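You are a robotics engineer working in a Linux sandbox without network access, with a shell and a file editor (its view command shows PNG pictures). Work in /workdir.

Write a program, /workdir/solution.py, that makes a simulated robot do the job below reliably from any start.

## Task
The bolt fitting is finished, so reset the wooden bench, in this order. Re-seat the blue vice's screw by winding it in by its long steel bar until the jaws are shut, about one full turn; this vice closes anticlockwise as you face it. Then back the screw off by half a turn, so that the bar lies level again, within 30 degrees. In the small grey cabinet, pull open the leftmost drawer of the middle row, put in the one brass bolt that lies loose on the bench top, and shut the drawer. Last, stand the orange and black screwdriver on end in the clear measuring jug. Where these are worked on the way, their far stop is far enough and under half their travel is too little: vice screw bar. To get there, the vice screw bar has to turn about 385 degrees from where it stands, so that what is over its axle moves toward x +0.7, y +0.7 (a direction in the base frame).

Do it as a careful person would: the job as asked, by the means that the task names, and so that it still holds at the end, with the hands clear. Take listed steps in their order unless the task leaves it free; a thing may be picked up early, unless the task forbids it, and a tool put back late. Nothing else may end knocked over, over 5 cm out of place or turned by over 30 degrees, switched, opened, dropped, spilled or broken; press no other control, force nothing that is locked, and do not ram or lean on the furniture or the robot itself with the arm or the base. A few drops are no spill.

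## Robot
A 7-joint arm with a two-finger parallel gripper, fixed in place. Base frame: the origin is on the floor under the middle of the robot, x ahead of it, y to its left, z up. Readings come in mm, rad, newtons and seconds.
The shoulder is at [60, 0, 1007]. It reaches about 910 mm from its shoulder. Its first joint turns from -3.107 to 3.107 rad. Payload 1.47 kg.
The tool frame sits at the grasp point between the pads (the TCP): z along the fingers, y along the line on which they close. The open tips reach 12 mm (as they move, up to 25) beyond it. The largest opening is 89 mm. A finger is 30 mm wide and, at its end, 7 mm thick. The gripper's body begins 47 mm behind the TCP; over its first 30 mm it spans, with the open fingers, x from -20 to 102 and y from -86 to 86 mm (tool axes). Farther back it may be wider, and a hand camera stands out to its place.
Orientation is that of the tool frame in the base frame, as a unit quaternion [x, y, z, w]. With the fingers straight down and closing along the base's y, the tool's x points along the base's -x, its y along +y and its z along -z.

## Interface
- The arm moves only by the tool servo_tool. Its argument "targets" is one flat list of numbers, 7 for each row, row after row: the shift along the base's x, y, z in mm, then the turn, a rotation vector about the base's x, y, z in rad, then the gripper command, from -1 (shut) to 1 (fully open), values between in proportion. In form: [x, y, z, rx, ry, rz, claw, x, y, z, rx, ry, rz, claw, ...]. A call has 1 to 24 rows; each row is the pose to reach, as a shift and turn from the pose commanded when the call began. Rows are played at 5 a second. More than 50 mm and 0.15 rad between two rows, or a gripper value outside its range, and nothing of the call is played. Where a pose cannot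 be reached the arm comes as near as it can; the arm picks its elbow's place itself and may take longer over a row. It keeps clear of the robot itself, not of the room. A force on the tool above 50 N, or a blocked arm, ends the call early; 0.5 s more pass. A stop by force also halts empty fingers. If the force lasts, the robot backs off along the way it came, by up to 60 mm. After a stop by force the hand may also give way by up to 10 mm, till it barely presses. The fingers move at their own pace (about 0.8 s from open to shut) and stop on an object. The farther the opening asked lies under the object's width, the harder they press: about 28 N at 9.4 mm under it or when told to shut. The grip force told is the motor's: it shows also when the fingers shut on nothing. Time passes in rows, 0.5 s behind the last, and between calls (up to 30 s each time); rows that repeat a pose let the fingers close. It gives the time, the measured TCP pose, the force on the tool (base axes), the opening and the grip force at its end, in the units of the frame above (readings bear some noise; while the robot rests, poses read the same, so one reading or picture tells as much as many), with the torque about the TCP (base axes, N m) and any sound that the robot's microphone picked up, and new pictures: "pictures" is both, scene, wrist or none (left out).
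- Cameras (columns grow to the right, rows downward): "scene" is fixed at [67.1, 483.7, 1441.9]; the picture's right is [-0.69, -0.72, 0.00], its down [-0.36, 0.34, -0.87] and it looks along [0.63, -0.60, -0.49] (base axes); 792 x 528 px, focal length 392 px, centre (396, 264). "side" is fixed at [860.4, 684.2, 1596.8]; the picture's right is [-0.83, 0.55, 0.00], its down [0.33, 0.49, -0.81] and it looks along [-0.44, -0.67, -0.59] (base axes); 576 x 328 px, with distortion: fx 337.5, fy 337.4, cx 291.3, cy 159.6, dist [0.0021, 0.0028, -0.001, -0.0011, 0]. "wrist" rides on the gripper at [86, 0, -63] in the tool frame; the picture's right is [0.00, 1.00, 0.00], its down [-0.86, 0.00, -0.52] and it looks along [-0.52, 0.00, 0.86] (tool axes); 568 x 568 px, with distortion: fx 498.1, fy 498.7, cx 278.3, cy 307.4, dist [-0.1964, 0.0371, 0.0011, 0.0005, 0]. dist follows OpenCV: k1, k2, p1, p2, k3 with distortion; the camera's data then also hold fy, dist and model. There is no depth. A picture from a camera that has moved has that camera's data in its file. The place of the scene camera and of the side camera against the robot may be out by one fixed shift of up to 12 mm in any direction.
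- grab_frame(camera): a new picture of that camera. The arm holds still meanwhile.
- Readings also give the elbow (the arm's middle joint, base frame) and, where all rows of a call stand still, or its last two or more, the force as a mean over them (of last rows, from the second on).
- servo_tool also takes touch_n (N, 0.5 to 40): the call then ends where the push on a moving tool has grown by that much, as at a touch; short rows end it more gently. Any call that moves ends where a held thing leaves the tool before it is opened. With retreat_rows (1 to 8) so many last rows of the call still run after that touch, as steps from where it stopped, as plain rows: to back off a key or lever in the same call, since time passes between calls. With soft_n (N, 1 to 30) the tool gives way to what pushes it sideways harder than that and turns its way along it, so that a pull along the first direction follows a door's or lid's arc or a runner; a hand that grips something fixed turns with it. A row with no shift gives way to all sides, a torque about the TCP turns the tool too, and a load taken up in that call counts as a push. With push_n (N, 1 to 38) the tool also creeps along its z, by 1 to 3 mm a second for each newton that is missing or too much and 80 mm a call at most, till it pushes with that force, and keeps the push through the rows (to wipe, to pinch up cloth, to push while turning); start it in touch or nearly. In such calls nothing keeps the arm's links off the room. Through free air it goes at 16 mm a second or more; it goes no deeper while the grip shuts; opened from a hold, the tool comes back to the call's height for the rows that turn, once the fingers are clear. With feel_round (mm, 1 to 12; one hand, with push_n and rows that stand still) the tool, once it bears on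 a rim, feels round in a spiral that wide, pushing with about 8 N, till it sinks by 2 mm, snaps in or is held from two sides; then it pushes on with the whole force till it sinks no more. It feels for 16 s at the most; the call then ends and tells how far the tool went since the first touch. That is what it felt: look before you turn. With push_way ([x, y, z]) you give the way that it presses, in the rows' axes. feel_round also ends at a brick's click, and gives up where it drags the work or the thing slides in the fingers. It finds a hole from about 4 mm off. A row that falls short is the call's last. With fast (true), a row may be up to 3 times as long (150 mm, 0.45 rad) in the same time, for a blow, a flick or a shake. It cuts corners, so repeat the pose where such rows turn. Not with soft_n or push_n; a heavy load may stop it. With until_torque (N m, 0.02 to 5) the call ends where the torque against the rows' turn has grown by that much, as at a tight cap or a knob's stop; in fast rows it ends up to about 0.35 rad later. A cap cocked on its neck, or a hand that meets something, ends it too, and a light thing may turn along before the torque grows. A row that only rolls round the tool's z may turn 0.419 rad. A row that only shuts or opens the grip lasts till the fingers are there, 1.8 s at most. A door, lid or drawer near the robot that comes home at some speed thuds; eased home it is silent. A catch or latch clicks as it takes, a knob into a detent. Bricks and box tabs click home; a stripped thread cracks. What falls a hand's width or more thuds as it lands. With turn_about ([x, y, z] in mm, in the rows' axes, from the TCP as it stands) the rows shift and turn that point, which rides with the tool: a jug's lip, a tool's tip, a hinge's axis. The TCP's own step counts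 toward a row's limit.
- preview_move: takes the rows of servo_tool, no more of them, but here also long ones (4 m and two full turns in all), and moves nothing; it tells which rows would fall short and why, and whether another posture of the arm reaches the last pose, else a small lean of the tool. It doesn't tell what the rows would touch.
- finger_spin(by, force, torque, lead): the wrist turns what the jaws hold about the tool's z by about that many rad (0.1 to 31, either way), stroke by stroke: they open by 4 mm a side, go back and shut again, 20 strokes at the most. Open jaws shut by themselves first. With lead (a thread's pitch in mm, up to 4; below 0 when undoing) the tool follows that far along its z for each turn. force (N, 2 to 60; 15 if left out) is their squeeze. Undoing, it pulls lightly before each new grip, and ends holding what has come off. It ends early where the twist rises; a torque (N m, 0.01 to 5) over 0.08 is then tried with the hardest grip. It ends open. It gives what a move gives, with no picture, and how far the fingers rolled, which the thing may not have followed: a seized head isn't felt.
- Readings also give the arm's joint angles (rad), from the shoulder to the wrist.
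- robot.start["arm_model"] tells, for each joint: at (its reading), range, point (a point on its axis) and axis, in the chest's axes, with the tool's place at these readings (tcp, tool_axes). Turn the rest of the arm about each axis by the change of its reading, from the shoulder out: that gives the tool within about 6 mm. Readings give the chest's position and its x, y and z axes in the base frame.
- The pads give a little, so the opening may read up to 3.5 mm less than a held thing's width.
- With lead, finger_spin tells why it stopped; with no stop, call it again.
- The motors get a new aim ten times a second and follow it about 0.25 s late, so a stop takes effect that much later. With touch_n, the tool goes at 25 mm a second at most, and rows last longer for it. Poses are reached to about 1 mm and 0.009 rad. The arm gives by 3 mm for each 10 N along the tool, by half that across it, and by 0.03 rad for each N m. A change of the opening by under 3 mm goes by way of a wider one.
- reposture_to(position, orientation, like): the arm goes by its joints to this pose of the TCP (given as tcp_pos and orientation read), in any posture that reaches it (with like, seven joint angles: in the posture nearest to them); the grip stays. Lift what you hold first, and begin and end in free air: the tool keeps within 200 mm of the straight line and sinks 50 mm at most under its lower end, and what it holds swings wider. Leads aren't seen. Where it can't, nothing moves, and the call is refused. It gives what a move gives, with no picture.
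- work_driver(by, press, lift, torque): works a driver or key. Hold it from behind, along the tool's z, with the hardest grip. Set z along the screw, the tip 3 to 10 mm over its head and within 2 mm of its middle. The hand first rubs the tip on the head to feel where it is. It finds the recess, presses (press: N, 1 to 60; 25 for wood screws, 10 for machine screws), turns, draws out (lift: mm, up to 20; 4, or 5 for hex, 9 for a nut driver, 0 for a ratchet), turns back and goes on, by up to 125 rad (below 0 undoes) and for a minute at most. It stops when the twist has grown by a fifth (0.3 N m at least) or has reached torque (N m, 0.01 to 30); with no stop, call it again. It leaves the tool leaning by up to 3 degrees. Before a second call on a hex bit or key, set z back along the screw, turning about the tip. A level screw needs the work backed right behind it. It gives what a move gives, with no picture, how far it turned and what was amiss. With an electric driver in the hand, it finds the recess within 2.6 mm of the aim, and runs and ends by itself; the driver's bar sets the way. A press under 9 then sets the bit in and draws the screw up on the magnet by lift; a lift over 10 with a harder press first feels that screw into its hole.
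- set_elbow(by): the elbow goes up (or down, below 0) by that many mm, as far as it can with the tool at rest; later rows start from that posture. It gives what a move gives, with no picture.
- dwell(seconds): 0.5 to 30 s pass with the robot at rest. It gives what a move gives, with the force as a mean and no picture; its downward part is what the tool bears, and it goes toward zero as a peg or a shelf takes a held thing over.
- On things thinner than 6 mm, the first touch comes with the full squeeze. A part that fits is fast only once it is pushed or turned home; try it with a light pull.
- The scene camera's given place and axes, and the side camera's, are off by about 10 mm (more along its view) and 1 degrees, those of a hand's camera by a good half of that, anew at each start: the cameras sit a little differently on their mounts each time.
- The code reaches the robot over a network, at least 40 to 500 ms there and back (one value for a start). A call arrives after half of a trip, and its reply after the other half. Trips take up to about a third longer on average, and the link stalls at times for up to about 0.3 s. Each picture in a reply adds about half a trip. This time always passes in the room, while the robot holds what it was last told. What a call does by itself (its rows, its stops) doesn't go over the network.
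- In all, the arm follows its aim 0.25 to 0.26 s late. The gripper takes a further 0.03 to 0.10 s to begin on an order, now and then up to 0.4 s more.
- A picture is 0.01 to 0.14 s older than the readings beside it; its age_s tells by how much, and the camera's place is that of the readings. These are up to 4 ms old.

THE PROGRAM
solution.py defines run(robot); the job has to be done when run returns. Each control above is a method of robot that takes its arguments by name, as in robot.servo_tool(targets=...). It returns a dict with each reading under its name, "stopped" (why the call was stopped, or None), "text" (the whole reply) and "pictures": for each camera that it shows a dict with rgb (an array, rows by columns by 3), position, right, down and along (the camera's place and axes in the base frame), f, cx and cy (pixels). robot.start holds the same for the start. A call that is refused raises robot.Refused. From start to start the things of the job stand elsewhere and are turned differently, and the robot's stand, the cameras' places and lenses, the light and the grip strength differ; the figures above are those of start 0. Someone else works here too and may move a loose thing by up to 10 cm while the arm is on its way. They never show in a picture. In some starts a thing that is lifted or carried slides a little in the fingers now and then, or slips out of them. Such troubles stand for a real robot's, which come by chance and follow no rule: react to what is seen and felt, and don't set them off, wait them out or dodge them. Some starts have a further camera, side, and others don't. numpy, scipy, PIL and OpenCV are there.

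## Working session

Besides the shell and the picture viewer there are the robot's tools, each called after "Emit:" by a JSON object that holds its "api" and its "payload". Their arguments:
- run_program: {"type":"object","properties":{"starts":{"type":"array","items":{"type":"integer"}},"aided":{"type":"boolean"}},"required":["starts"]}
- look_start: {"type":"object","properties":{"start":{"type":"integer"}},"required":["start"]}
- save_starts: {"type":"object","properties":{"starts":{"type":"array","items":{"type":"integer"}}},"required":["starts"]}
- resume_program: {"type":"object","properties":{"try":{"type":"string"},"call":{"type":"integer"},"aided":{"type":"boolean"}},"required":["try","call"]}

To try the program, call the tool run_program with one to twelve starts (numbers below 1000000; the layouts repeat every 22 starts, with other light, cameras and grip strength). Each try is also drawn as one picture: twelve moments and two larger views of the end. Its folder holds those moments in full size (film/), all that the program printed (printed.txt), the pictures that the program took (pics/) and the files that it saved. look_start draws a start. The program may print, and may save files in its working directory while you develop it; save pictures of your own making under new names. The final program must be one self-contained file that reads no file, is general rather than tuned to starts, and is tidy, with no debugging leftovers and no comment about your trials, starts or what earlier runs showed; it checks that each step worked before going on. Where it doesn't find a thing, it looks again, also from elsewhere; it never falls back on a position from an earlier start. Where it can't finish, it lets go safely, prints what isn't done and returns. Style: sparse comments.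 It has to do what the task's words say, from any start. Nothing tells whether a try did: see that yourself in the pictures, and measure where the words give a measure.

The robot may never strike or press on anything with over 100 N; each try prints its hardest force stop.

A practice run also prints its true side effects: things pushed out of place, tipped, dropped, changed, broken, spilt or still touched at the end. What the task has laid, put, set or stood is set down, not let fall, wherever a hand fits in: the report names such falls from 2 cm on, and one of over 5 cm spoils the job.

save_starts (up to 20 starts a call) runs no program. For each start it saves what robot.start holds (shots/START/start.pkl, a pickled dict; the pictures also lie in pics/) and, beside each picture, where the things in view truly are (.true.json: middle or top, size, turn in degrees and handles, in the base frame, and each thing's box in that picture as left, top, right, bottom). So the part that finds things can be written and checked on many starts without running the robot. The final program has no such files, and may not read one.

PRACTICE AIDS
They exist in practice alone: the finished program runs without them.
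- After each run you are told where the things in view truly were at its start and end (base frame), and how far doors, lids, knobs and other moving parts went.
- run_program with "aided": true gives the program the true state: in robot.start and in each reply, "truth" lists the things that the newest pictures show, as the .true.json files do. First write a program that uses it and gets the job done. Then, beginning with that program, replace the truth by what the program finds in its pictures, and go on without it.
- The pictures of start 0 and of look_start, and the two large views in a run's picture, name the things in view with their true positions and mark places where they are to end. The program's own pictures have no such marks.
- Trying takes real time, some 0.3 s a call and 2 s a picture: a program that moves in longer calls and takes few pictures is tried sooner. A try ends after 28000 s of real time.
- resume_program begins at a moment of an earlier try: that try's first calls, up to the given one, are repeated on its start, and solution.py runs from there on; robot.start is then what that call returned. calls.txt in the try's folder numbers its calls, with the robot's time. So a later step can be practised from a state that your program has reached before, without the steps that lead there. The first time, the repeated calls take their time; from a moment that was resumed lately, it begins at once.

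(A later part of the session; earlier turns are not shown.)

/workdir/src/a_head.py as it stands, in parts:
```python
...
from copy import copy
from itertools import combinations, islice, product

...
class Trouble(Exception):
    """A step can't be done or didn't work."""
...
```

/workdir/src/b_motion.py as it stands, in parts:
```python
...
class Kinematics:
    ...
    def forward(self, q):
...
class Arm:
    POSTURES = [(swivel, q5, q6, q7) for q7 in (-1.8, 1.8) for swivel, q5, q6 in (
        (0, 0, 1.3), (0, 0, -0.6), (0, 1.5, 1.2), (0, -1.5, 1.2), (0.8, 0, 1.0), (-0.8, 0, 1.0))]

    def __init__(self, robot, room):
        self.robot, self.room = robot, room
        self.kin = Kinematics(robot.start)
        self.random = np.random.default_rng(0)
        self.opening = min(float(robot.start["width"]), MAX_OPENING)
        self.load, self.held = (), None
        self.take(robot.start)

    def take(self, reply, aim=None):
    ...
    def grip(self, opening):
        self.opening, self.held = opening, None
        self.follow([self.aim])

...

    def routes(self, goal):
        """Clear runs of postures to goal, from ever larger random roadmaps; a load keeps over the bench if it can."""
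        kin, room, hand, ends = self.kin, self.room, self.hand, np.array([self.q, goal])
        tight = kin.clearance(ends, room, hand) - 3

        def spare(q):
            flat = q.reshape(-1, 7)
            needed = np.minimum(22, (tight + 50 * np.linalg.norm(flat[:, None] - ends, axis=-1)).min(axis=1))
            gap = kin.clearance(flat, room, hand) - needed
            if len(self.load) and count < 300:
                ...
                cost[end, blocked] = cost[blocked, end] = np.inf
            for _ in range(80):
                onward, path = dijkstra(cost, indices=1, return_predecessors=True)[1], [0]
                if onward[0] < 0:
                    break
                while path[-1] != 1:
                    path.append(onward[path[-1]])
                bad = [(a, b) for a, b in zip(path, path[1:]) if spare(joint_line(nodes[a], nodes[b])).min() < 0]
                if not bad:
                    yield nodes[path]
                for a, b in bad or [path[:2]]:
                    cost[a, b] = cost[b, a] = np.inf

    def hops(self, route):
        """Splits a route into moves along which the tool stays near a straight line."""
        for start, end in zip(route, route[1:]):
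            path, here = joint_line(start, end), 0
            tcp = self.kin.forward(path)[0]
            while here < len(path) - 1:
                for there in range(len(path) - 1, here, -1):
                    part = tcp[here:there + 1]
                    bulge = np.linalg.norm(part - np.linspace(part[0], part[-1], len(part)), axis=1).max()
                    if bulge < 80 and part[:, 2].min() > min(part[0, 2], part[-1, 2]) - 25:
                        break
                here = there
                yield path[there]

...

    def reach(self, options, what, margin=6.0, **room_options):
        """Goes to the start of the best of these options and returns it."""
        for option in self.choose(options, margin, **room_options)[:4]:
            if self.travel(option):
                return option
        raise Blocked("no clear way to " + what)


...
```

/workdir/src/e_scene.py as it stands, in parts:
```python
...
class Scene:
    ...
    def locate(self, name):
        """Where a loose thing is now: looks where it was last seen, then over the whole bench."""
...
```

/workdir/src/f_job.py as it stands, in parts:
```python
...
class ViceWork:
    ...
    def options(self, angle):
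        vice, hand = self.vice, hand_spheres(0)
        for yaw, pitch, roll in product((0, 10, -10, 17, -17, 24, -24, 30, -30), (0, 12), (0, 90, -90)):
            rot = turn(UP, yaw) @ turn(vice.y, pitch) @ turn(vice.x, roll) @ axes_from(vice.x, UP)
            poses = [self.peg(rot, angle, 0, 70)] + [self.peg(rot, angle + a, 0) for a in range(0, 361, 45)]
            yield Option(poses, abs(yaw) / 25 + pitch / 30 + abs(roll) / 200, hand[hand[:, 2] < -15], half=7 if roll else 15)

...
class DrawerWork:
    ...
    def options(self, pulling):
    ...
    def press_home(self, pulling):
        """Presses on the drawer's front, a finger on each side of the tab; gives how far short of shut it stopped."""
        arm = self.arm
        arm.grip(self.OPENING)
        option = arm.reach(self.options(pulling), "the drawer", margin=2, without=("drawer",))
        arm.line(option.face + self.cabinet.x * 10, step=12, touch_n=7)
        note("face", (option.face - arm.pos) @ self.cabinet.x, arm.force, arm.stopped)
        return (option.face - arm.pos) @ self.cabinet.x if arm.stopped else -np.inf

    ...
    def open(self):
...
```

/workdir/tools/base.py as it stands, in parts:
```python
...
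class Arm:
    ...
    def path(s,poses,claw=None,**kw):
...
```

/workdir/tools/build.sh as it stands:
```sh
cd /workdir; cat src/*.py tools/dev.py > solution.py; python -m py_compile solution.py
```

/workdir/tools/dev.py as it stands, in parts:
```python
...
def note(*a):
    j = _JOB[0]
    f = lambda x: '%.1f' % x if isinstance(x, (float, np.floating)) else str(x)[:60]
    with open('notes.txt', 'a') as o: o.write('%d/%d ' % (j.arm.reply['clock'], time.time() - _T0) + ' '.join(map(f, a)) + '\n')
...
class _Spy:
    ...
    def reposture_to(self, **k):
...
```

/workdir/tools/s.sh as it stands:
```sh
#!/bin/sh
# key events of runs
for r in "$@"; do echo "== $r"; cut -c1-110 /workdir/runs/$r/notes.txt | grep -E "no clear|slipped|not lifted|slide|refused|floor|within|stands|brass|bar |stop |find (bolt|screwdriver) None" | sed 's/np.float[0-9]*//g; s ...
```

```bash
cd /workdir && python - <<'E'
p='src/b_motion.py'; s=open(p).read()
a=s.index('    def hops(self, route):'); b=s.index('    def reach(self, options')
s=s[:a]+'''    def hop(self, q, pose=None, splits=2):
        """One short move by the joints, in halves if it is refused; tells whether the arm ends in that posture."""
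        pos, rot = pose or (part[0] for part in self.kin.forward(q[None])[:2])
        try:
            reply = self.robot.reposture_to(position=[float(v) for v in pos], like=[float(v) for v in q],
                                            orientation=[float(v) for v in Rotation.from_matrix(rot).as_quat()])
        except self.robot.Refused:
            note("refused")
            return splits > 0 and self.hop((self.q + q) / 2, None, splits - 1) and self.hop(q, pose, splits - 1)
        self.take(reply, (pos, rot))
        if self.stopped:
            raise Trouble("the arm was stopped on its way: " + self.stopped)
        return np.abs(self.q - q).max() < 0.45

    def travel(self, option):
        """Goes through free air to the option's first pose; only in short hops does the arm keep to the planned route."""
        for _ in range(4):
            route = self.route(option.q)
            if route is None:
                break
            stops = [q for start, end in zip(route, route[1:])
                     for q in np.linspace(start, end, int(np.abs((end - start) / self.STRIDE).max()) + 2)[1:]]
            if all(self.hop(q) for q in stops[:-1]) and self.hop(option.q, option.poses[0]):
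                return True
            note("replanning")
        return False

'''+s[b:]
s=s.replace('''    def routes(self, goal):
        """Clear runs of postures to goal, from ever larger random roadmaps; a load keeps over the bench if it can."""''','''    def route(self, goal):
        """A clear run of postures to goal, from ever larger random roadmaps; a load keeps over the bench if it can."""''')
s=s.replace('''                if not bad:
                    yield nodes[path]
                for a, b in bad or [path[:2]]:
                    cost[a, b] = cost[b, a] = np.inf
''','''                if not bad:
                    return nodes[path]
                for a, b in bad:
                    cost[a, b] = cost[b, a] = np.inf
        return None
''')
s=s.replace('''(0.8, 0, 1.0), (-0.8, 0, 1.0))]
''','''(0.8, 0, 1.0), (-0.8, 0, 1.0))]
    STRIDE = np.array([0.65, 0.5, 0.5, 0.5, 0.55, 0.42, 0.8])
''')
s=s.replace("import combinations, islice, product","import combinations, product")
open(p,'w').write(s)
p='src/a_head.py'; s=open(p).read()
s=s.replace("import combinations, islice, product","import combinations, product")
open(p,'w').write(s)
p='src/f_job.py'; s=open(p).read()
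s=s.replace('''        arm = self.arm
        arm.grip(self.OPENING)
        option = arm.reach(self.options(pulling)''','''        arm = self.arm
        arm.grip(self.OPENING)
        with suppress(Missing):
            self.scene.locate("jug")
        option = arm.reach(self.options(pulling)''')
open(p,'w').write(s)
E
grep -n "islice" src/*.py; sh tools/build.sh; sed -i 's/refused|floor/refused|replanning|floor/' tools/s.sh; echo 'grep -v "^ok" /workdir/runs/$1/hops.txt | cut -c1-150' > tools/h.sh
```

```text
(no output)
```

Emit:
{"api": "run_program", "payload": {"starts": [120,123,104,105,106,107]}}

```text
start 120: the program ran to its end; ended at 329 s after 177 calls; force stops 0; side effects: none; picture: runs/032_start120/film.png
truly, at the start (base frame, mm): vice screw bar middle [602.0, 303.0, 886.0], turned to 385.0 degrees (shut 0.0, open 200.0); middle left small parts cabinet drawer middle [706.0, -330.0, 977.0], slid to 0.0 (shut 0.0, open 125.0); brass bolt middle [597.0, -3.0, 844.0], turned -45.0 degrees; middle left small parts cabinet drawer inside top [707.0, -331.0, 949.0], turned -135.0 degrees; cross screwdriver middle [394.0, -204.0, 855.0], turned -15.0 degrees; measuring jug middle [725.0, -74.0, 912.0], turned -45.0 degrees; orange oilstone middle [218.0, -331.0, 859.0], turned -41.0 degrees; top right small parts cabinet drawer middle [501.0, -536.0, 1074.0], slid to 0.0 (shut 0.0, open 125.0); top third small parts cabinet drawer middle [569.0, -468.0, 1074.0], slid to 0.0 (shut 0.0, open 125.0)
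truly, at the end (base frame, mm): vice screw bar middle [604.0, 301.0, 886.0], turned to 182.9 degrees (shut 0.0, open 200.0); middle left small parts cabinet drawer middle [706.0, -330.0, 977.0], slid to -0.0 (shut 0.0, open 125.0); brass bolt middle [681.0, -305.0, 953.0], turned -46.0 degrees; middle left small parts cabinet drawer inside top [707.0, -331.0, 949.0], turned -135.0 degrees; cross screwdriver middle [666.0, -83.0, 942.0], turned -34.0 degrees; measuring jug middle [707.0, -121.0, 912.0], turned -44.0 degrees; top second small parts cabinet drawer middle [638.0, -399.0, 1074.0], slid to 0.0 (shut 0.0, open 125.0); top left small parts cabinet drawer middle [706.0, -330.0, 1074.0], slid to 0.0 (shut 0.0, open 125.0); top third small parts cabinet drawer middle [569.0, -468.0, 1074.0], slid to 0.0 (shut 0.0, open 125.0); middle second small parts cabinet drawer middle [638.0, -399.0, 977.0], slid to 0.0 (shut 0.0, open 125.0); brass bolt middle [692.0, -339.0, 953.0], turned -47.0 degrees; brass bolt middle [711.0, -319.0, 953.0], turned -47.0 degrees; middle third small parts cabinet drawer middle [569.0, -468.0, 977.0], slid to 0.0 (shut 0.0, open 125.0); blank brass plaque middle [388.0, -359.0, 841.0], turned -37.0 degrees; top right small parts cabinet drawer middle [501.0, -536.0, 1074.0], slid to 0.0 (shut 0.0, open 125.0); bottom second small parts cabinet drawer middle [638.0, -399.0, 880.0], slid to 0.0 (shut 0.0, open 125.0)
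truly, parts that move: vice screw bar turns from 0 (shut) to 200 (open) degrees: 385 at the start, -0 to 385 on the way, 182.9 at the end; middle left small parts cabinet drawer slides from 0 (shut) to 125 (open) mm: 0 at the start, 0 to 120.2 on the way, -0 at the end; top right small parts cabinet drawer slides from 0 (shut) to 125 (open) mm: 0 at the start, 0 to 0 on the way, 0 at the end; top third small parts cabinet drawer slides from 0 (shut) to 125 (open) mm: 0 at the start, 0 to 0 on the way, 0 at the end; calico polishing mop turns from 0 (shut) to 360 (open) degrees: 0 at the start, 0 to 0 on the way, 0 at the end; top second small parts cabinet drawer slides from 0 (shut) to 125 (open) mm: 0 at the start, 0 to 0 on the way, 0 at the end; middle right small parts cabinet drawer slides from 0 (shut) to 125 (open) mm: 0 at the start, 0 to 0 on the way, 0 at the end; top left small parts cabinet drawer slides from 0 (shut) to 125 (open) mm: 0 at the start, 0 to 0 on the way, 0 at the end
Done: the bench is reset.

start 123: the program ran to its end; ended at 304 s after 179 calls; force stops 0; side effects: none; picture: runs/032_start123/film.png
truly, at the start (base frame, mm): vice screw bar middle [602.0, 303.0, 886.0], turned to 385.0 degrees (shut 0.0, open 200.0); middle left small parts cabinet drawer middle [706.0, -331.0, 977.0], slid to 0.0 (shut 0.0, open 125.0); brass bolt middle [597.0, -3.0, 844.0], turned -45.0 degrees; middle left small parts cabinet drawer inside top [707.0, -332.0, 949.0], turned -135.0 degrees; cross screwdriver middle [450.0, -149.0, 855.0], turned 103.0 degrees; measuring jug middle [725.0, -74.0, 912.0], turned -45.0 degrees; top second small parts cabinet drawer middle [638.0, -399.0, 1074.0], slid to 0.0 (shut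 0.0, open 125.0); top third small parts cabinet drawer middle [569.0, -468.0, 1074.0], slid to 0.0 (shut 0.0, open 125.0); top left small parts cabinet drawer middle [706.0, -331.0, 1074.0], slid to 0.0 (shut 0.0, open 125.0); top right small parts cabinet drawer middle [500.0, -536.0, 1074.0], slid to 0.0 (shut 0.0, open 125.0); middle second small parts cabinet drawer middle [638.0, -399.0, 977.0], slid to 0.0 (shut 0.0, open 125.0); middle third small parts cabinet drawer middle [569.0, -468.0, 977.0], slid to 0.0 (shut 0.0, open 125.0); brass bolt middle [643.0, -388.0, 953.0], turned -47.0 degrees; brass bolt middle [574.0, -457.0, 953.0], turned -47.0 degrees; brass bolt middle [554.0, -476.0, 953.0], turned -47.0 degrees; blank brass plaque middle [387.0, -359.0, 841.0], turned -37.0 degrees
truly, at the end (base frame, mm): vice screw bar middle [604.0, 301.0, 886.0], turned to 180.1 degrees (shut 0.0, open 200.0); middle left small parts cabinet drawer middle [706.0, -331.0, 977.0], slid to -0.0 (shut 0.0, open 125.0); brass bolt middle [673.0, -308.0, 953.0], turned -46.0 degrees; middle left small parts cabinet drawer inside top [707.0, -332.0, 949.0], turned -135.0 degrees; cross screwdriver middle [682.0, -34.0, 943.0], turned -41.0 degrees; measuring jug middle [725.0, -74.0, 912.0], turned -45.0 degrees; top second small parts cabinet drawer middle [638.0, -399.0, 1074.0], slid to 0.0 (shut 0.0, open 125.0); top left small parts cabinet drawer middle [706.0, -331.0, 1074.0], slid to 0.0 (shut 0.0, open 125.0); top third small parts cabinet drawer middle [569.0, -468.0, 1074.0], slid to 0.0 (shut 0.0, open 125.0); middle second small parts cabinet drawer middle [638.0, -399.0, 977.0], slid to 0.0 (shut 0.0, open 125.0); middle third small parts cabinet drawer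 middle [569.0, -468.0, 977.0], slid to 0.0 (shut 0.0, open 125.0); top right small parts cabinet drawer middle [500.0, -536.0, 1074.0], slid to 0.0 (shut 0.0, open 125.0); blank brass plaque middle [387.0, -359.0, 841.0], turned -37.0 degrees; bottom second small parts cabinet drawer middle [638.0, -399.0, 880.0], slid to 0.0 (shut 0.0, open 125.0); bottom left small parts cabinet drawer middle [706.0, -331.0, 880.0], slid to 0.0 (shut 0.0, open 125.0); middle right small parts cabinet drawer middle [500.0, -536.0, 977.0], slid to 0.0 (shut 0.0, open 125.0)
truly, parts that move: vice screw bar turns from 0 (shut) to 200 (open) degrees: 385 at the start, -0 to 385 on the way, 180.1 at the end; middle left small parts cabinet drawer slides from 0 (shut) to 125 (open) mm: 0 at the start, 0 to 118.3 on the way, -0 at the end; top second small parts cabinet drawer slides from 0 (shut) to 125 (open) mm: 0 at the start, 0 to 0 on the way, 0 at the end; top third small parts cabinet drawer slides from 0 (shut) to 125 (open) mm: 0 at the start, 0 to 0 on the way, 0 at the end; top left small parts cabinet drawer slides from 0 (shut) to 125 (open) mm: 0 at the start, 0 to 0 on the way, 0 at the end; top right small parts cabinet drawer slides from 0 (shut) to 125 (open) mm: 0 at the start, 0 to 0 on the way, 0 at the end; middle second small parts cabinet drawer slides from 0 (shut) to 125 (open) mm: 0 at the start, 0 to 0 on the way, 0 at the end; middle third small parts cabinet drawer slides from 0 (shut) to 125 (open) mm: 0 at the start, 0 to 0 on the way, 0 at the end
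Done: the bench is reset.

start 104: the program ran to its end; ended at 312 s after 179 calls; force stops 0; side effects: none; picture: runs/032_start104/film.png
truly, at the start (base frame, mm): vice screw bar middle [567.0, 339.0, 886.0], turned to 385.0 degrees (shut 0.0, open 200.0); middle left small parts cabinet drawer middle [671.0, -295.0, 977.0], slid to 0.0 (shut 0.0, open 125.0); brass bolt middle [562.0, 33.0, 844.0], turned -45.0 degrees; cross screwdriver middle [394.0, -138.0, 855.0], turned -25.0 degrees; measuring jug middle [689.0, -38.0, 912.0], turned -45.0 degrees; top third small parts cabinet drawer middle [534.0, -432.0, 1074.0], slid to 0.0 (shut 0.0, open 125.0); top right small parts cabinet drawer middle [465.0, -501.0, 1074.0], slid to 0.0 (shut 0.0, open 125.0); top second small parts cabinet drawer middle [602.0, -364.0, 1074.0], slid to 0.0 (shut 0.0, open 125.0); middle third small parts cabinet drawer middle [534.0, -432.0, 977.0], slid to 0.0 (shut 0.0, open 125.0); orange oilstone middle [183.0, -295.0, 859.0], turned -41.0 degrees; middle right small parts cabinet drawer middle [465.0, -501.0, 977.0], slid to 0.0 (shut 0.0, open 125.0); blank brass plaque middle [352.0, -324.0, 841.0], turned -37.0 degrees; top left small parts cabinet drawer middle [671.0, -295.0, 1074.0], slid to 0.0 (shut 0.0, open 125.0); brass bolt middle [519.0, -441.0, 953.0], turned -47.0 degrees; brass bolt middle [539.0, -421.0, 953.0], turned -47.0 degrees; brass bolt middle [471.0, -490.0, 953.0], turned -47.0 degrees
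truly, at the end (base frame, mm): vice screw bar middle [569.0, 336.0, 886.0], turned to 181.7 degrees (shut 0.0, open 200.0); middle left small parts cabinet drawer middle [671.0, -295.0, 977.0], slid to -0.0 (shut 0.0, open 125.0); brass bolt middle [639.0, -268.0, 953.0], turned -47.0 degrees; middle left small parts cabinet drawer inside top [672.0, -296.0, 949.0], turned -135.0 degrees; cross screwdriver middle [646.0, 2.0, 944.0], turned -41.0 degrees; measuring jug middle [689.0, -38.0, 912.0], turned -45.0 degrees; top second small parts cabinet drawer middle [602.0, -364.0, 1074.0], slid to 0.0 (shut 0.0, open 125.0); top left small parts cabinet drawer middle [671.0, -295.0, 1074.0], slid to 0.0 (shut 0.0, open 125.0); top third small parts cabinet drawer middle [534.0, -432.0, 1074.0], slid to 0.0 (shut 0.0, open 125.0); middle second small parts cabinet drawer middle [602.0, -364.0, 977.0], slid to 0.0 (shut 0.0, open 125.0); middle third small parts cabinet drawer middle [534.0, -432.0, 977.0], slid to 0.0 (shut 0.0, open 125.0); top right small parts cabinet drawer middle [465.0, -501.0, 1074.0], slid to 0.0 (shut 0.0, open 125.0); blank brass plaque middle [352.0, -324.0, 841.0], turned -37.0 degrees; bottom second small parts cabinet drawer middle [602.0, -364.0, 880.0], slid to 0.0 (shut 0.0, open 125.0); bottom left small parts cabinet drawer middle [671.0, -295.0, 880.0], slid to 0.0 (shut 0.0, open 125.0); middle right small parts cabinet drawer middle [465.0, -501.0, 977.0], slid to 0.0 (shut 0.0, open 125.0)
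truly, parts that move: vice screw bar turns from 0 (shut) to 200 (open) degrees: 385 at the start, -0 to 385 on the way, 181.7 at the end; middle left small parts cabinet drawer slides from 0 (shut) to 125 (open) mm: 0 at the start, 0 to 115.6 on the way, -0 at the end; top third small parts cabinet drawer slides from 0 (shut) to 125 (open) mm: 0 at the start, 0 to 0 on the way, 0 at the end; top right small parts cabinet drawer slides from 0 (shut) to 125 (open) mm: 0 at the start, 0 to 0 on the way, 0 at the end; top second small parts cabinet drawer slides from 0 (shut) to 125 (open) mm: 0 at the start, 0 to 0 on the way, 0 at the end; middle third small parts cabinet drawer slides from 0 (shut) to 125 (open) mm: 0 at the start, 0 to 0 on the way, 0 at the end; middle right small parts cabinet drawer slides from 0 (shut) to 125 (open) mm: 0 at the start, 0 to 0 on the way, 0 at the end; top left small parts cabinet drawer slides from 0 (shut) to 125 (open) mm: 0 at the start, 0 to 0 on the way, 0 at the end
Done: the bench is reset.

start 105: the program ran to its end; ended at 356 s after 195 calls; force stops 0; side effects: none; picture: runs/032_start105/film.png
truly, at the start (base frame, mm): vice screw bar middle [640.0, -162.0, 886.0], turned to 385.0 degrees (shut 0.0, open 200.0); middle left small parts cabinet drawer middle [265.0, -683.0, 977.0], slid to 0.0 (shut 0.0, open 125.0); brass bolt middle [420.0, -374.0, 844.0], turned -90.0 degrees; cross screwdriver middle [152.0, -323.0, 855.0], turned -136.0 degrees; measuring jug middle [460.0, -515.0, 912.0], turned -90.0 degrees
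truly, at the end (base frame, mm): vice screw bar middle [640.0, -165.0, 886.0], turned to 182.1 degrees (shut 0.0, open 200.0); middle left small parts cabinet drawer middle [265.0, -683.0, 977.0], slid to -0.0 (shut 0.0, open 125.0); brass bolt middle [263.0, -653.0, 953.0], turned -93.0 degrees; cross screwdriver middle [458.0, -456.0, 944.0], turned -88.0 degrees; measuring jug middle [460.0, -515.0, 912.0], turned -90.0 degrees; top second small parts cabinet drawer middle [168.0, -683.0, 1074.0], slid to 0.0 (shut 0.0, open 125.0); top left small parts cabinet drawer middle [265.0, -683.0, 1074.0], slid to 0.0 (shut 0.0, open 125.0); top third small parts cabinet drawer middle [71.0, -683.0, 1074.0], slid to 0.0 (shut 0.0, open 125.0); middle second small parts cabinet drawer middle [168.0, -683.0, 977.0], slid to 0.0 (shut 0.0, open 125.0); middle third small parts cabinet drawer middle [71.0, -683.0, 977.0], slid to 0.0 (shut 0.0, open 125.0); top right small parts cabinet drawer middle [-26.0, -683.0, 1074.0], slid to 0.0 (shut 0.0, open 125.0); blank brass plaque middle [20.0, -478.0, 841.0], turned -82.0 degrees; bottom second small parts cabinet drawer middle [168.0, -683.0, 880.0], slid to 0.0 (shut 0.0, open 125.0); bottom left small parts cabinet drawer middle [265.0, -683.0, 880.0], slid to 0.0 (shut 0.0, open 125.0); middle right small parts cabinet drawer middle [-26.0, -683.0, 977.0], slid to 0.0 (shut 0.0, open 125.0); bottom third small parts cabinet drawer middle [71.0, -683.0, 880.0], slid to 0.0 (shut 0.0, open 125.0)
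truly, parts that move: vice screw bar turns from 0 (shut) to 200 (open) degrees: 385 at the start, -0 to 385 on the way, 182.1 at the end; middle left small parts cabinet drawer slides from 0 (shut) to 125 (open) mm: 0 at the start, 0 to 123.2 on the way, -0 at the end; top second small parts cabinet drawer slides from 0 (shut) to 125 (open) mm: 0 at the start, 0 to 0 on the way, 0 at the end; top left small parts cabinet drawer slides from 0 (shut) to 125 (open) mm: 0 at the start, 0 to 0 on the way, 0 at the end; top third small parts cabinet drawer slides from 0 (shut) to 125 (open) mm: 0 at the start, 0 to 0 on the way, 0 at the end; top right small parts cabinet drawer slides from 0 (shut) to 125 (open) mm: 0 at the start, 0 to 0 on the way, 0 at the end; middle third small parts cabinet drawer slides from 0 (shut) to 125 (open) mm: 0 at the start, 0 to 0 on the way, 0 at the end; middle second small parts cabinet drawer slides from 0 (shut) to 125 (open) mm: 0 at the start, 0 to 0 on the way, 0 at the end
Done: the bench is reset.

start 106: the program ran to its end; ended at 440 s after 226 calls; force stops 0; side effects: none; picture: runs/032_start106/film.png
truly, at the start (base frame, mm): vice screw bar middle [637.0, 268.0, 886.0], turned to 385.0 degrees (shut 0.0, open 200.0); middle left small parts cabinet drawer middle [742.0, -366.0, 977.0], slid to 0.0 (shut 0.0, open 125.0); brass bolt middle [632.0, -38.0, 844.0], turned -45.0 degrees; middle left small parts cabinet drawer inside top [743.0, -367.0, 949.0], turned -135.0 degrees; cross screwdriver middle [621.0, -203.0, 855.0], turned 123.0 degrees; measuring jug middle [760.0, -109.0, 912.0], turned -45.0 degrees
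truly, at the end (base frame, mm): vice screw bar middle [640.0, 266.0, 886.0], turned to 184.9 degrees (shut 0.0, open 200.0); middle left small parts cabinet drawer middle [742.0, -366.0, 977.0], slid to -0.0 (shut 0.0, open 125.0); brass bolt middle [719.0, -346.0, 953.0], turned -48.0 degrees; middle left small parts cabinet drawer inside top [743.0, -367.0, 949.0], turned -135.0 degrees; cross screwdriver middle [716.0, -74.0, 943.0], turned -36.0 degrees; measuring jug middle [760.0, -109.0, 912.0], turned -45.0 degrees; top left small parts cabinet drawer middle [742.0, -366.0, 1074.0], slid to 0.0 (shut 0.0, open 125.0); top second small parts cabinet drawer middle [673.0, -434.0, 1074.0], slid to 0.0 (shut 0.0, open 125.0); blank brass plaque middle [423.0, -394.0, 841.0], turned -37.0 degrees; middle second small parts cabinet drawer middle [673.0, -434.0, 977.0], slid to 0.0 (shut 0.0, open 125.0); top third small parts cabinet drawer middle [605.0, -503.0, 1074.0], slid to 0.0 (shut 0.0, open 125.0); brass bolt middle [747.0, -355.0, 953.0], turned -47.0 degrees; middle third small parts cabinet drawer middle [605.0, -503.0, 977.0], slid to 0.0 (shut 0.0, open 125.0); orange oilstone middle [253.0, -366.0, 859.0], turned -41.0 degrees; bottom left small parts cabinet drawer middle [742.0, -366.0, 880.0], slid to 0.0 (shut 0.0, open 125.0); bottom second small parts cabinet drawer middle [673.0, -434.0, 880.0], slid to 0.0 (shut 0.0, open 125.0)
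truly, parts that move: vice screw bar turns from 0 (shut) to 200 (open) degrees: 385 at the start, -0 to 385 on the way, 184.9 at the end; middle left small parts cabinet drawer slides from 0 (shut) to 125 (open) mm: 0 at the start, 0 to 119.6 on the way, -0 at the end; top third small parts cabinet drawer slides from 0 (shut) to 125 (open) mm: 0 at the start, 0 to 0 on the way, 0 at the end; top second small parts cabinet drawer slides from 0 (shut) to 125 (open) mm: 0 at the start, 0 to 0 on the way, 0 at the end; top right small parts cabinet drawer slides from 0 (shut) to 125 (open) mm: 0 at the start, 0 to 0 on the way, 0 at the end; calico polishing mop turns from 0 (shut) to 360 (open) degrees: 0 at the start, 0 to 0 on the way, 0 at the end; top left small parts cabinet drawer slides from 0 (shut) to 125 (open) mm: 0 at the start, 0 to 0 on the way, 0 at the end; middle second small parts cabinet drawer slides from 0 (shut) to 125 (open) mm: 0 at the start, 0 to 0 on the way, 0 at the end
Done: the bench is reset.

start 107: the program ran to its end; ended at 390 s after 183 calls; force stops 0; side effects: none; picture: runs/032_start107/film.png
truly, at the start (base frame, mm): vice screw bar middle [567.0, 339.0, 886.0], turned to 385.0 degrees (shut 0.0, open 200.0); middle left small parts cabinet drawer middle [671.0, -295.0, 977.0], slid to 0.0 (shut 0.0, open 125.0); brass bolt middle [562.0, 33.0, 844.0], turned -45.0 degrees; middle left small parts cabinet drawer inside top [672.0, -296.0, 949.0], turned -135.0 degrees; cross screwdriver middle [470.0, -213.0, 855.0], turned -168.0 degrees; measuring jug middle [689.0, -38.0, 912.0], turned -45.0 degrees
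truly, at the end (base frame, mm): vice screw bar middle [569.0, 336.0, 886.0], turned to 181.6 degrees (shut 0.0, open 200.0); middle left small parts cabinet drawer middle [671.0, -295.0, 977.0], slid to -0.0 (shut 0.0, open 125.0); brass bolt middle [644.0, -266.0, 953.0], turned -39.0 degrees; middle left small parts cabinet drawer inside top [672.0, -296.0, 949.0], turned -135.0 degrees; cross screwdriver middle [647.0, -1.0, 944.0], turned -46.0 degrees; measuring jug middle [689.0, -38.0, 912.0], turned -45.0 degrees; top second small parts cabinet drawer middle [602.0, -364.0, 1074.0], slid to 0.0 (shut 0.0, open 125.0); top left small parts cabinet drawer middle [671.0, -295.0, 1074.0], slid to 0.0 (shut 0.0, open 125.0); top third small parts cabinet drawer middle [534.0, -432.0, 1074.0], slid to 0.0 (shut 0.0, open 125.0); middle second small parts cabinet drawer middle [602.0, -364.0, 977.0], slid to 0.0 (shut 0.0, open 125.0); middle third small parts cabinet drawer middle [534.0, -432.0, 977.0], slid to 0.0 (shut 0.0, open 125.0); top right small parts cabinet drawer middle [465.0, -501.0, 1074.0], slid to 0.0 (shut 0.0, open 125.0); blank brass plaque middle [352.0, -324.0, 841.0], turned -37.0 degrees; bottom second small parts cabinet drawer middle [602.0, -364.0, 880.0], slid to 0.0 (shut 0.0, open 125.0); bottom left small parts cabinet drawer middle [671.0, -295.0, 880.0], slid to 0.0 (shut 0.0, open 125.0); middle right small parts cabinet drawer middle [465.0, -501.0, 977.0], slid to 0.0 (shut 0.0, open 125.0)
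truly, parts that move: vice screw bar turns from 0 (shut) to 200 (open) degrees: 385 at the start, -0 to 385 on the way, 181.6 at the end; middle left small parts cabinet drawer slides from 0 (shut) to 125 (open) mm: 0 at the start, 0 to 119.3 on the way, -0 at the end; top third small parts cabinet drawer slides from 0 (shut) to 125 (open) mm: 0 at the start, 0 to 0 on the way, 0 at the end; top right small parts cabinet drawer slides from 0 (shut) to 125 (open) mm: 0 at the start, 0 to 0 on the way, 0 at the end; top second small parts cabinet drawer slides from 0 (shut) to 125 (open) mm: 0 at the start, 0 to 0 on the way, 0 at the end; middle right small parts cabinet drawer slides from 0 (shut) to 125 (open) mm: 0 at the start, 0 to 0 on the way, 0 at the end; middle third small parts cabinet drawer slides from 0 (shut) to 125 (open) mm: 0 at the start, 0 to 0 on the way, 0 at the end; top left small parts cabinet drawer slides from 0 (shut) to 125 (open) mm: 0 at the start, 0 to 0 on the way, 0 at the end
Done: the bench is reset.
```

```bash
cd /workdir && sh tools/s.sh $(ls runs | grep ^032_); for r in $(ls runs | grep ^032_); do sh tools/h.sh $r; done; grep " jug \[" runs/032_start120/notes.txt | grep -v find; cat runs/032_*/hops.txt | wc -l
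```

```text
== 032_start104
bar 25.5 15.0;reach the vice's bar cost 0.0 0.9 gap 15.0 [ 1.2  0.9 -0.   1.4 -1.3  1.8  2.3];stop 520.4 519.1 [-1.2 -1.1  1.2];bar 1.5 15.0;over floor 24.7 [0.3 0.4 0.2];brass 574.0 852.0;refused;floor -3.1 [ 0.2 -0.7  0.6] STOP;within 1.1;stands [-58.2  -0.7 193.3];
Done: the bench is reset.
== 032_start105
bar 25.5 13.1;reach the vice's bar cost 0.0 0.9 gap 15.0 [ 0.3  0.8 -0.   1.5 -1.4  1.8  2.3];stop 520.6 519.1 [0.2 0.5 2.1];bar 3.0 10.3;over floor 26.9 [-0.2  1.   0.4];brass 560.0 842.0;floor -2.2 [-0.2  0.2  0.5] STOP;within 1.3;stands [-59.4  -2.4 193.4];
Done: the bench is reset.
== 032_start106
bar 25.5 11.8;reach the vice's bar cost 0.0 0.9 gap 15.0 [ 1.   0.8 -0.   1.5 -1.4  1.7  2.3];stop 520.5 519.1 [0.7 0.2 1.9];bar 4.5 15.0;over floor 26.6 [-0.3 -0.9  0.1];brass 560.0 844.0;reach the screwdriver no clear way to the screwdriver;slide 2.0 9.7 [-60.   0.   0.];not lifted 5.9 [ 0.4 -0.4 -0.7];reach the jug what the fingers held has slipped out;slipped [ 537.8 -285.2  919.2];floor -3.2 [0.6 0.3 1. ] STOP;within 1.4;stands [-55.7  -5.7 192. ];
Done: the bench is reset.
== 032_start107
refused;bar 25.5 15.0;reach the vice's bar cost 0.0 0.9 gap 15.0 [ 1.2  0.9 -0.   1.4 -1.3  1.8  2.3];stop 519.8 519.1 [1.1 0.2 1.6];bar 1.5 15.0;over floor 25.9 [-0.5  1.3  0.7];brass 546.0 826.0;floor -5.4 [0.6 0.2 0.2] STOP;within 1.2;stands [-54.7  -1.7 194.7];
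Done: the bench is reset.
== 032_start120
bar 25.5 15.0;reach the vice's bar cost 0.0 0.9 gap 15.0 [ 1.1  0.8 -0.   1.4 -1.4  1.8  2.3];stop 520.4 519.1 [-0.3  0.   2.5];bar 3.0 15.0;over floor 24.2 [0.  0.3 0.2];brass 552.0 825.0;refused;floor -2.3 [0.1 0.8 0. ] STOP;within 1.2;stands [-59.6  -2.9 189.3];
Done: the bench is reset.
== 032_start123
bar 25.5 15.0;reach the vice's bar cost 0.0 0.9 gap 15.0 [ 1.1  0.8 -0.   1.4 -1.4  1.8  2.3];stop 520.3 519.1 [0.6 0.5 1.4];bar 0.0 15.0;over floor 24.6 [0.5 0.3 0.9];brass 590.0 876.0;floor -5.0 [ 0.  -0.1  0.3] STOP;within 1.4;stands [-58.2  -1.4 193. ];
Done: the bench is reset.
OFF -0.41 -0.09 -0.06 1.23 0.68 1.84 -1.72 | -0.73 0.11 -0.03 1.03 0.96 2.05 -1.71 | -0.56 0.10 -0.23 1.03 0.98 2.06 -1.72 | 0.20 1.4s
OFF 0.17 -0.37 -0.13 2.39 -0.11 0.11 0.16 | 0.07 -0.22 0.04 2.42 0.11 -0.20 0.08 | 0.03 -0.22 0.04 2.42 -0.10 -0.20 0.26 | 0.20 1.2s
OFF 0.17 0.14 0.14 2.67 1.18 -1.19 -0.32 | 0.10 -0.05 0.42 2.52 0.88 -0.86 0.13 | 0.27 -0.05 0.27 2.52 0.90 -0.87 0.11 | 0.17 1.9s
OFF -0.00 -0.18 0.33 2.48 0.59 -0.50 0.16 | -0.11 -0.32 0.24 2.44 0.31 -0.13 0.20 | -0.13 -0.31 0.28 2.43 0.48 -0.13 0.05 | 0.17 1.1s
OFF 0.14 -0.42 -0.03 2.46 0.17 0.10 -0.05 | 0.28 -0.35 -0.01 2.56 0.44 -0.22 -0.17 | 0.25 -0.35 -0.02 2.57 0.26 -0.22 -0.02 | 0.18 1.1s
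REF 0.32 -0.41 -0.42 2.34 1.73 -0.18 0.27 | 0.24 -0.44 -0.30 2.33 1.06 0.12 0.27 | it found no way there; nothing moved
OFF -1.23 -0.08 -0.09 1.22 0.69 1.83 -1.79 | -1.57 0.12 -0.04 1.01 0.96 2.04 -1.76 | -1.39 0.12 -0.26 1.01 1.00 2.05 -1.77 | 0.22 1.6s
OFF -0.08 -0.12 0.01 2.29 -1.45 1.26 1.62 | 0.24 0.02 0.00 1.95 -1.14 1.19 1.31 | 0.08 0.02 0.16 1.96 -1.14 1.19 1.31 | 0.16 2.1s
OFF -0.61 -0.25 -0.27 2.32 -0.01 0.06 0.02 | -0.71 -0.06 -0.17 2.33 0.28 -0.28 -0.11 | -0.86 -0.06 -0.04 2.33 0.18 -0.28 -0.02 | 0.16 1.3s
OFF -0.62 0.03 0.07 2.52 0.92 -0.91 -0.35 | -0.73 -0.09 0.25 2.40 0.76 -0.70 -0.38 | -0.57 -0.09 0.10 2.40 0.78 -0.70 -0.41 | 0.16 1.2s
OFF 0.33 -0.06 0.05 2.42 0.24 -0.29 0.00 | 0.49 -0.03 0.02 2.29 -0.12 0.06 0.34 | 0.32 -0.03 0.19 2.29 -0.11 0.06 0.33 | 0.17 1.4s
OFF 0.32 -0.03 0.19 2.29 -0.11 0.06 0.33 | 0.63 0.01 0.02 2.17 -0.47 0.42 0.68 | 0.36 0.00 0.28 2.17 -0.48 0.41 0.68 | 0.26 1.5s
OFF 0.36 0.00 0.28 2.17 -0.48 0.41 0.68 | 0.76 0.04 0.01 2.04 -0.83 0.77 1.01 | 0.44 0.04 0.34 2.04 -0.84 0.78 1.02 | 0.33 1.4s
OFF -0.40 0.40 -0.25 1.66 0.31 1.19 1.04 | -0.28 0.09 -0.12 1.83 0.16 0.96 0.52 | -0.40 0.40 -0.25 1.66 0.31 1.19 1.04 | 0.52 1.9s
OFF -0.69 -0.09 -0.13 2.57 -1.19 -0.99 0.91 | -0.94 0.02 0.01 2.60 -1.13 -1.33 0.73 | -0.73 0.02 -0.20 2.60 -1.13 -1.33 0.73 | 0.21 1.4s
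OFF -0.31 -0.10 -0.03 2.50 -0.08 -1.14 -0.10 | -0.65 -0.04 0.01 2.55 -0.60 -1.23 0.32 | -0.43 -0.04 -0.20 2.56 -0.59 -1.23 0.30 | 0.23 1.6s
OFF -0.43 -0.04 -0.20 2.56 -0.59 -1.23 0.30 | -0.94 0.02 0.01 2.60 -1.13 -1.33 0.73 | -0.57 0.02 -0.36 2.60 -1.12 -1.33 0.73 | 0.37 2.4s
OFF -0.35 -0.10 -0.10 1.24 0.68 1.83 -1.72 | -0.71 0.10 -0.05 1.04 0.96 2.04 -1.71 | -0.51 0.10 -0.28 1.04 0.99 2.06 -1.72 | 0.23 2.3s
REF -0.10 -0.40 0.01 1.36 -0.06 1.77 -0.23 | -0.03 -0.89 -0.03 1.80 -0.30 1.60 0.27 | it found no way there; nothing moved
OFF 0.33 -0.46 -0.26 2.36 -0.05 0.14 0.11 | 0.38 -0.40 -0.22 2.36 0.24 -0.18 -0.02 | 0.35 -0.39 -0.24 2.37 0.03 -0.17 0.17 | 0.21 1.5s
OFF -0.13 -0.27 -0.07 1.97 -0.02 1.59 -2.78 | -0.37 0.09 0.04 1.58 -0.06 1.36 -2.68 | -0.20 0.09 -0.15 1.59 -0.04 1.35 -2.69 | 0.19 1.6s
OFF 0.34 -0.19 0.04 2.56 -1.77 1.32 1.96 | 0.66 -0.05 0.04 2.22 -1.46 1.26 1.65 | 0.49 -0.05 0.20 2.22 -1.46 1.25 1.66 | 0.17 3.0s
REF 0.35 -0.52 -0.70 2.39 2.04 -0.42 0.21 | 0.22 -0.46 -0.52 2.30 1.53 -0.07 0.16 | it found no way there; nothing moved
OFF -0.27 -0.14 -0.21 1.30 0.67 1.74 -1.76 | -0.69 0.05 -0.11 1.11 0.94 1.97 -1.76 | -0.41 0.05 -0.41 1.11 0.96 1.98 -1.76 | 0.30 1.4s
OFF 0.34 -0.19 0.04 2.56 -1.76 1.33 1.97 | 0.66 -0.05 0.04 2.22 -1.46 1.27 1.65 | 0.49 -0.05 0.20 2.22 -1.46 1.25 1.66 | 0.16 2.7s
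OFF -0.04 -0.27 0.11 2.30 0.18 0.08 0.06 | 0.01 -0.18 0.25 2.32 0.45 -0.21 0.05 | -0.01 -0.18 0.23 2.34 0.28 -0.21 0.20 | 0.16 1.1s
OFF -0.11 -0.04 -0.16 2.08 0.80 0.72 0.14 | -0.42 0.06 -0.02 1.95 0.47 1.02 0.41 | -0.19 0.06 -0.25 1.96 0.49 1.03 0.40 | 0.23 1.9s
48/71 jug [714.4 -63.1 840.9] 315.6 1 11
75/135 jug [714.4 -63.5 841.1] 316.5 1 14
155/207 jug [714.2 -63.4 841.1] 316.1 1 15
188/240 jug [ 696.8 -110.6  841.1] 317.4 5 1
236/297 jug [ 696.7 -110.5  841.1] 316.4 3 2
257/320 jug [ 696.6 -110.5  841.1] 316.5 3 3
292/359 jug [ 696.6 -110.5  841.1] 316.5 3 4
627
```

```bash
cd /workdir && ls src tools && wc -l src/*.py && sh tools/build.sh && cat tools/dev.py && cat tools/s.sh
```

```text
src:
a_head.py
b_motion.py
c_camera.py
d_things.py
e_scene.py
f_job.py

tools:
base.py
build.sh
collect.py
dat.py
dev.py
env.py
h.sh
mont.py
n.sh
ortho.py
pics.py
rb.sh
resume.py
s.sh
showlog.py
summ.py
   81 src/a_head.py
  381 src/b_motion.py
  200 src/c_camera.py
  295 src/d_things.py
  200 src/e_scene.py
  513 src/f_job.py
 1670 total


import pickle, time
_LOG, _T0, _JOB = [], time.time(), []
np.set_printoptions(precision=1, suppress=True, linewidth=200)
def note(*a):
    j = _JOB[0]
    f = lambda x: '%.1f' % x if isinstance(x, (float, np.floating)) else str(x)[:60]
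    with open('notes.txt', 'a') as o: o.write('%d/%d ' % (j.arm.reply['clock'], time.time() - _T0) + ' '.join(map(f, a)) + '\n')
_init = Job.__init__
def _i(self, robot):
    _init(self, robot); _JOB.append(self)
Job.__init__ = _i
_vinit = View.__init__
def _v(self, picture, mount, pos, rot, parts):
    p = dict(picture); p['rgb'] = cv2.imencode('.jpg', np.ascontiguousarray(picture['rgb']), [1, 97, cv2.IMWRITE_JPEG_SAMPLING_FACTOR, cv2.IMWRITE_JPEG_SAMPLING_FACTOR_444])[1]
    _LOG.append((p, pos, rot, parts)); note('pic', len(_LOG) - 1); _vinit(self, picture, mount, pos, rot, parts)
View.__init__ = _v
_reach = Arm.reach
def _r(self, options, what, *a, **k):
    try: o = _reach(self, options, what, *a, **k)
    except Trouble as e:
        note('reach', what, e); raise
    note('reach', what, 'cost', float(o.cost), float(o.total), 'gap', float(o.gap), o.q); return o
Arm.reach = _r
_note = Scene.note
def _n(self, name, *a):
    p = _note(self, name, *a)
    note('find', name, None if p is None else p.origin, None if p is None else np.degrees(p.yaw), getattr(self.FINDERS[name], 'debug', '')); return p
Scene.note = _n
_run = run
def run(robot):
    try: _run(robot)
    finally:
        s = _JOB[0].scene; P = lambda p: None if p is None else (p.origin, p.yaw)
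        pickle.dump(dict(log=_LOG, mount=s.mount.__dict__, vice=P(s.vice), cabinet=P(s.cabinet), loose={k: P(v) for k, v in s.loose.items()}), open('rec.pkl', 'wb'))
        note('end', P(s.vice), P(s.cabinet))
class _Spy:
    def __init__(self, robot): self.r = robot; self.log = []
    def __getattr__(self, k): return getattr(self.r, k)
    def reposture_to(self, **k):
        q0 = _JOB[0].arm.q; F = lambda q: ' '.join('%.2f' % v for v in q)
        try: out = self.r.reposture_to(**k)
        except self.r.Refused as e:
            with open('hops.txt', 'a') as o: o.write('REF %s | %s | %s\n' % (F(q0), F(k['like']), e))
            raise
        d = np.abs(np.array(out['joint angles']) - k['like']).max()
        with open('hops.txt', 'a') as o: o.write('%s %s | %s | %s | %.2f %.1fs\n' % ('OFF' if d > 0.15 else 'ok ', F(q0), F(k['like']), F(out['joint angles']), d, out['clock'] - _JOB[0].arm.reply['clock']))
        return out
_run2 = run
def run(robot): _run2(_Spy(robot))
#!/bin/sh
# key events of runs
for r in "$@"; do echo "== $r"; cut -c1-110 /workdir/runs/$r/notes.txt | grep -E "no clear|slipped|not lifted|slide|refused|replanning|floor|within|stands|brass|bar |stop |find (bolt|screwdriver) None" | sed 's/np.float[0-9]*//g; s/stopped in row.*/STOP/' | cut -d' ' -f2- | tr '\n' ';' ; echo; cat /workdir/runs/$r/printed.txt; done
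```

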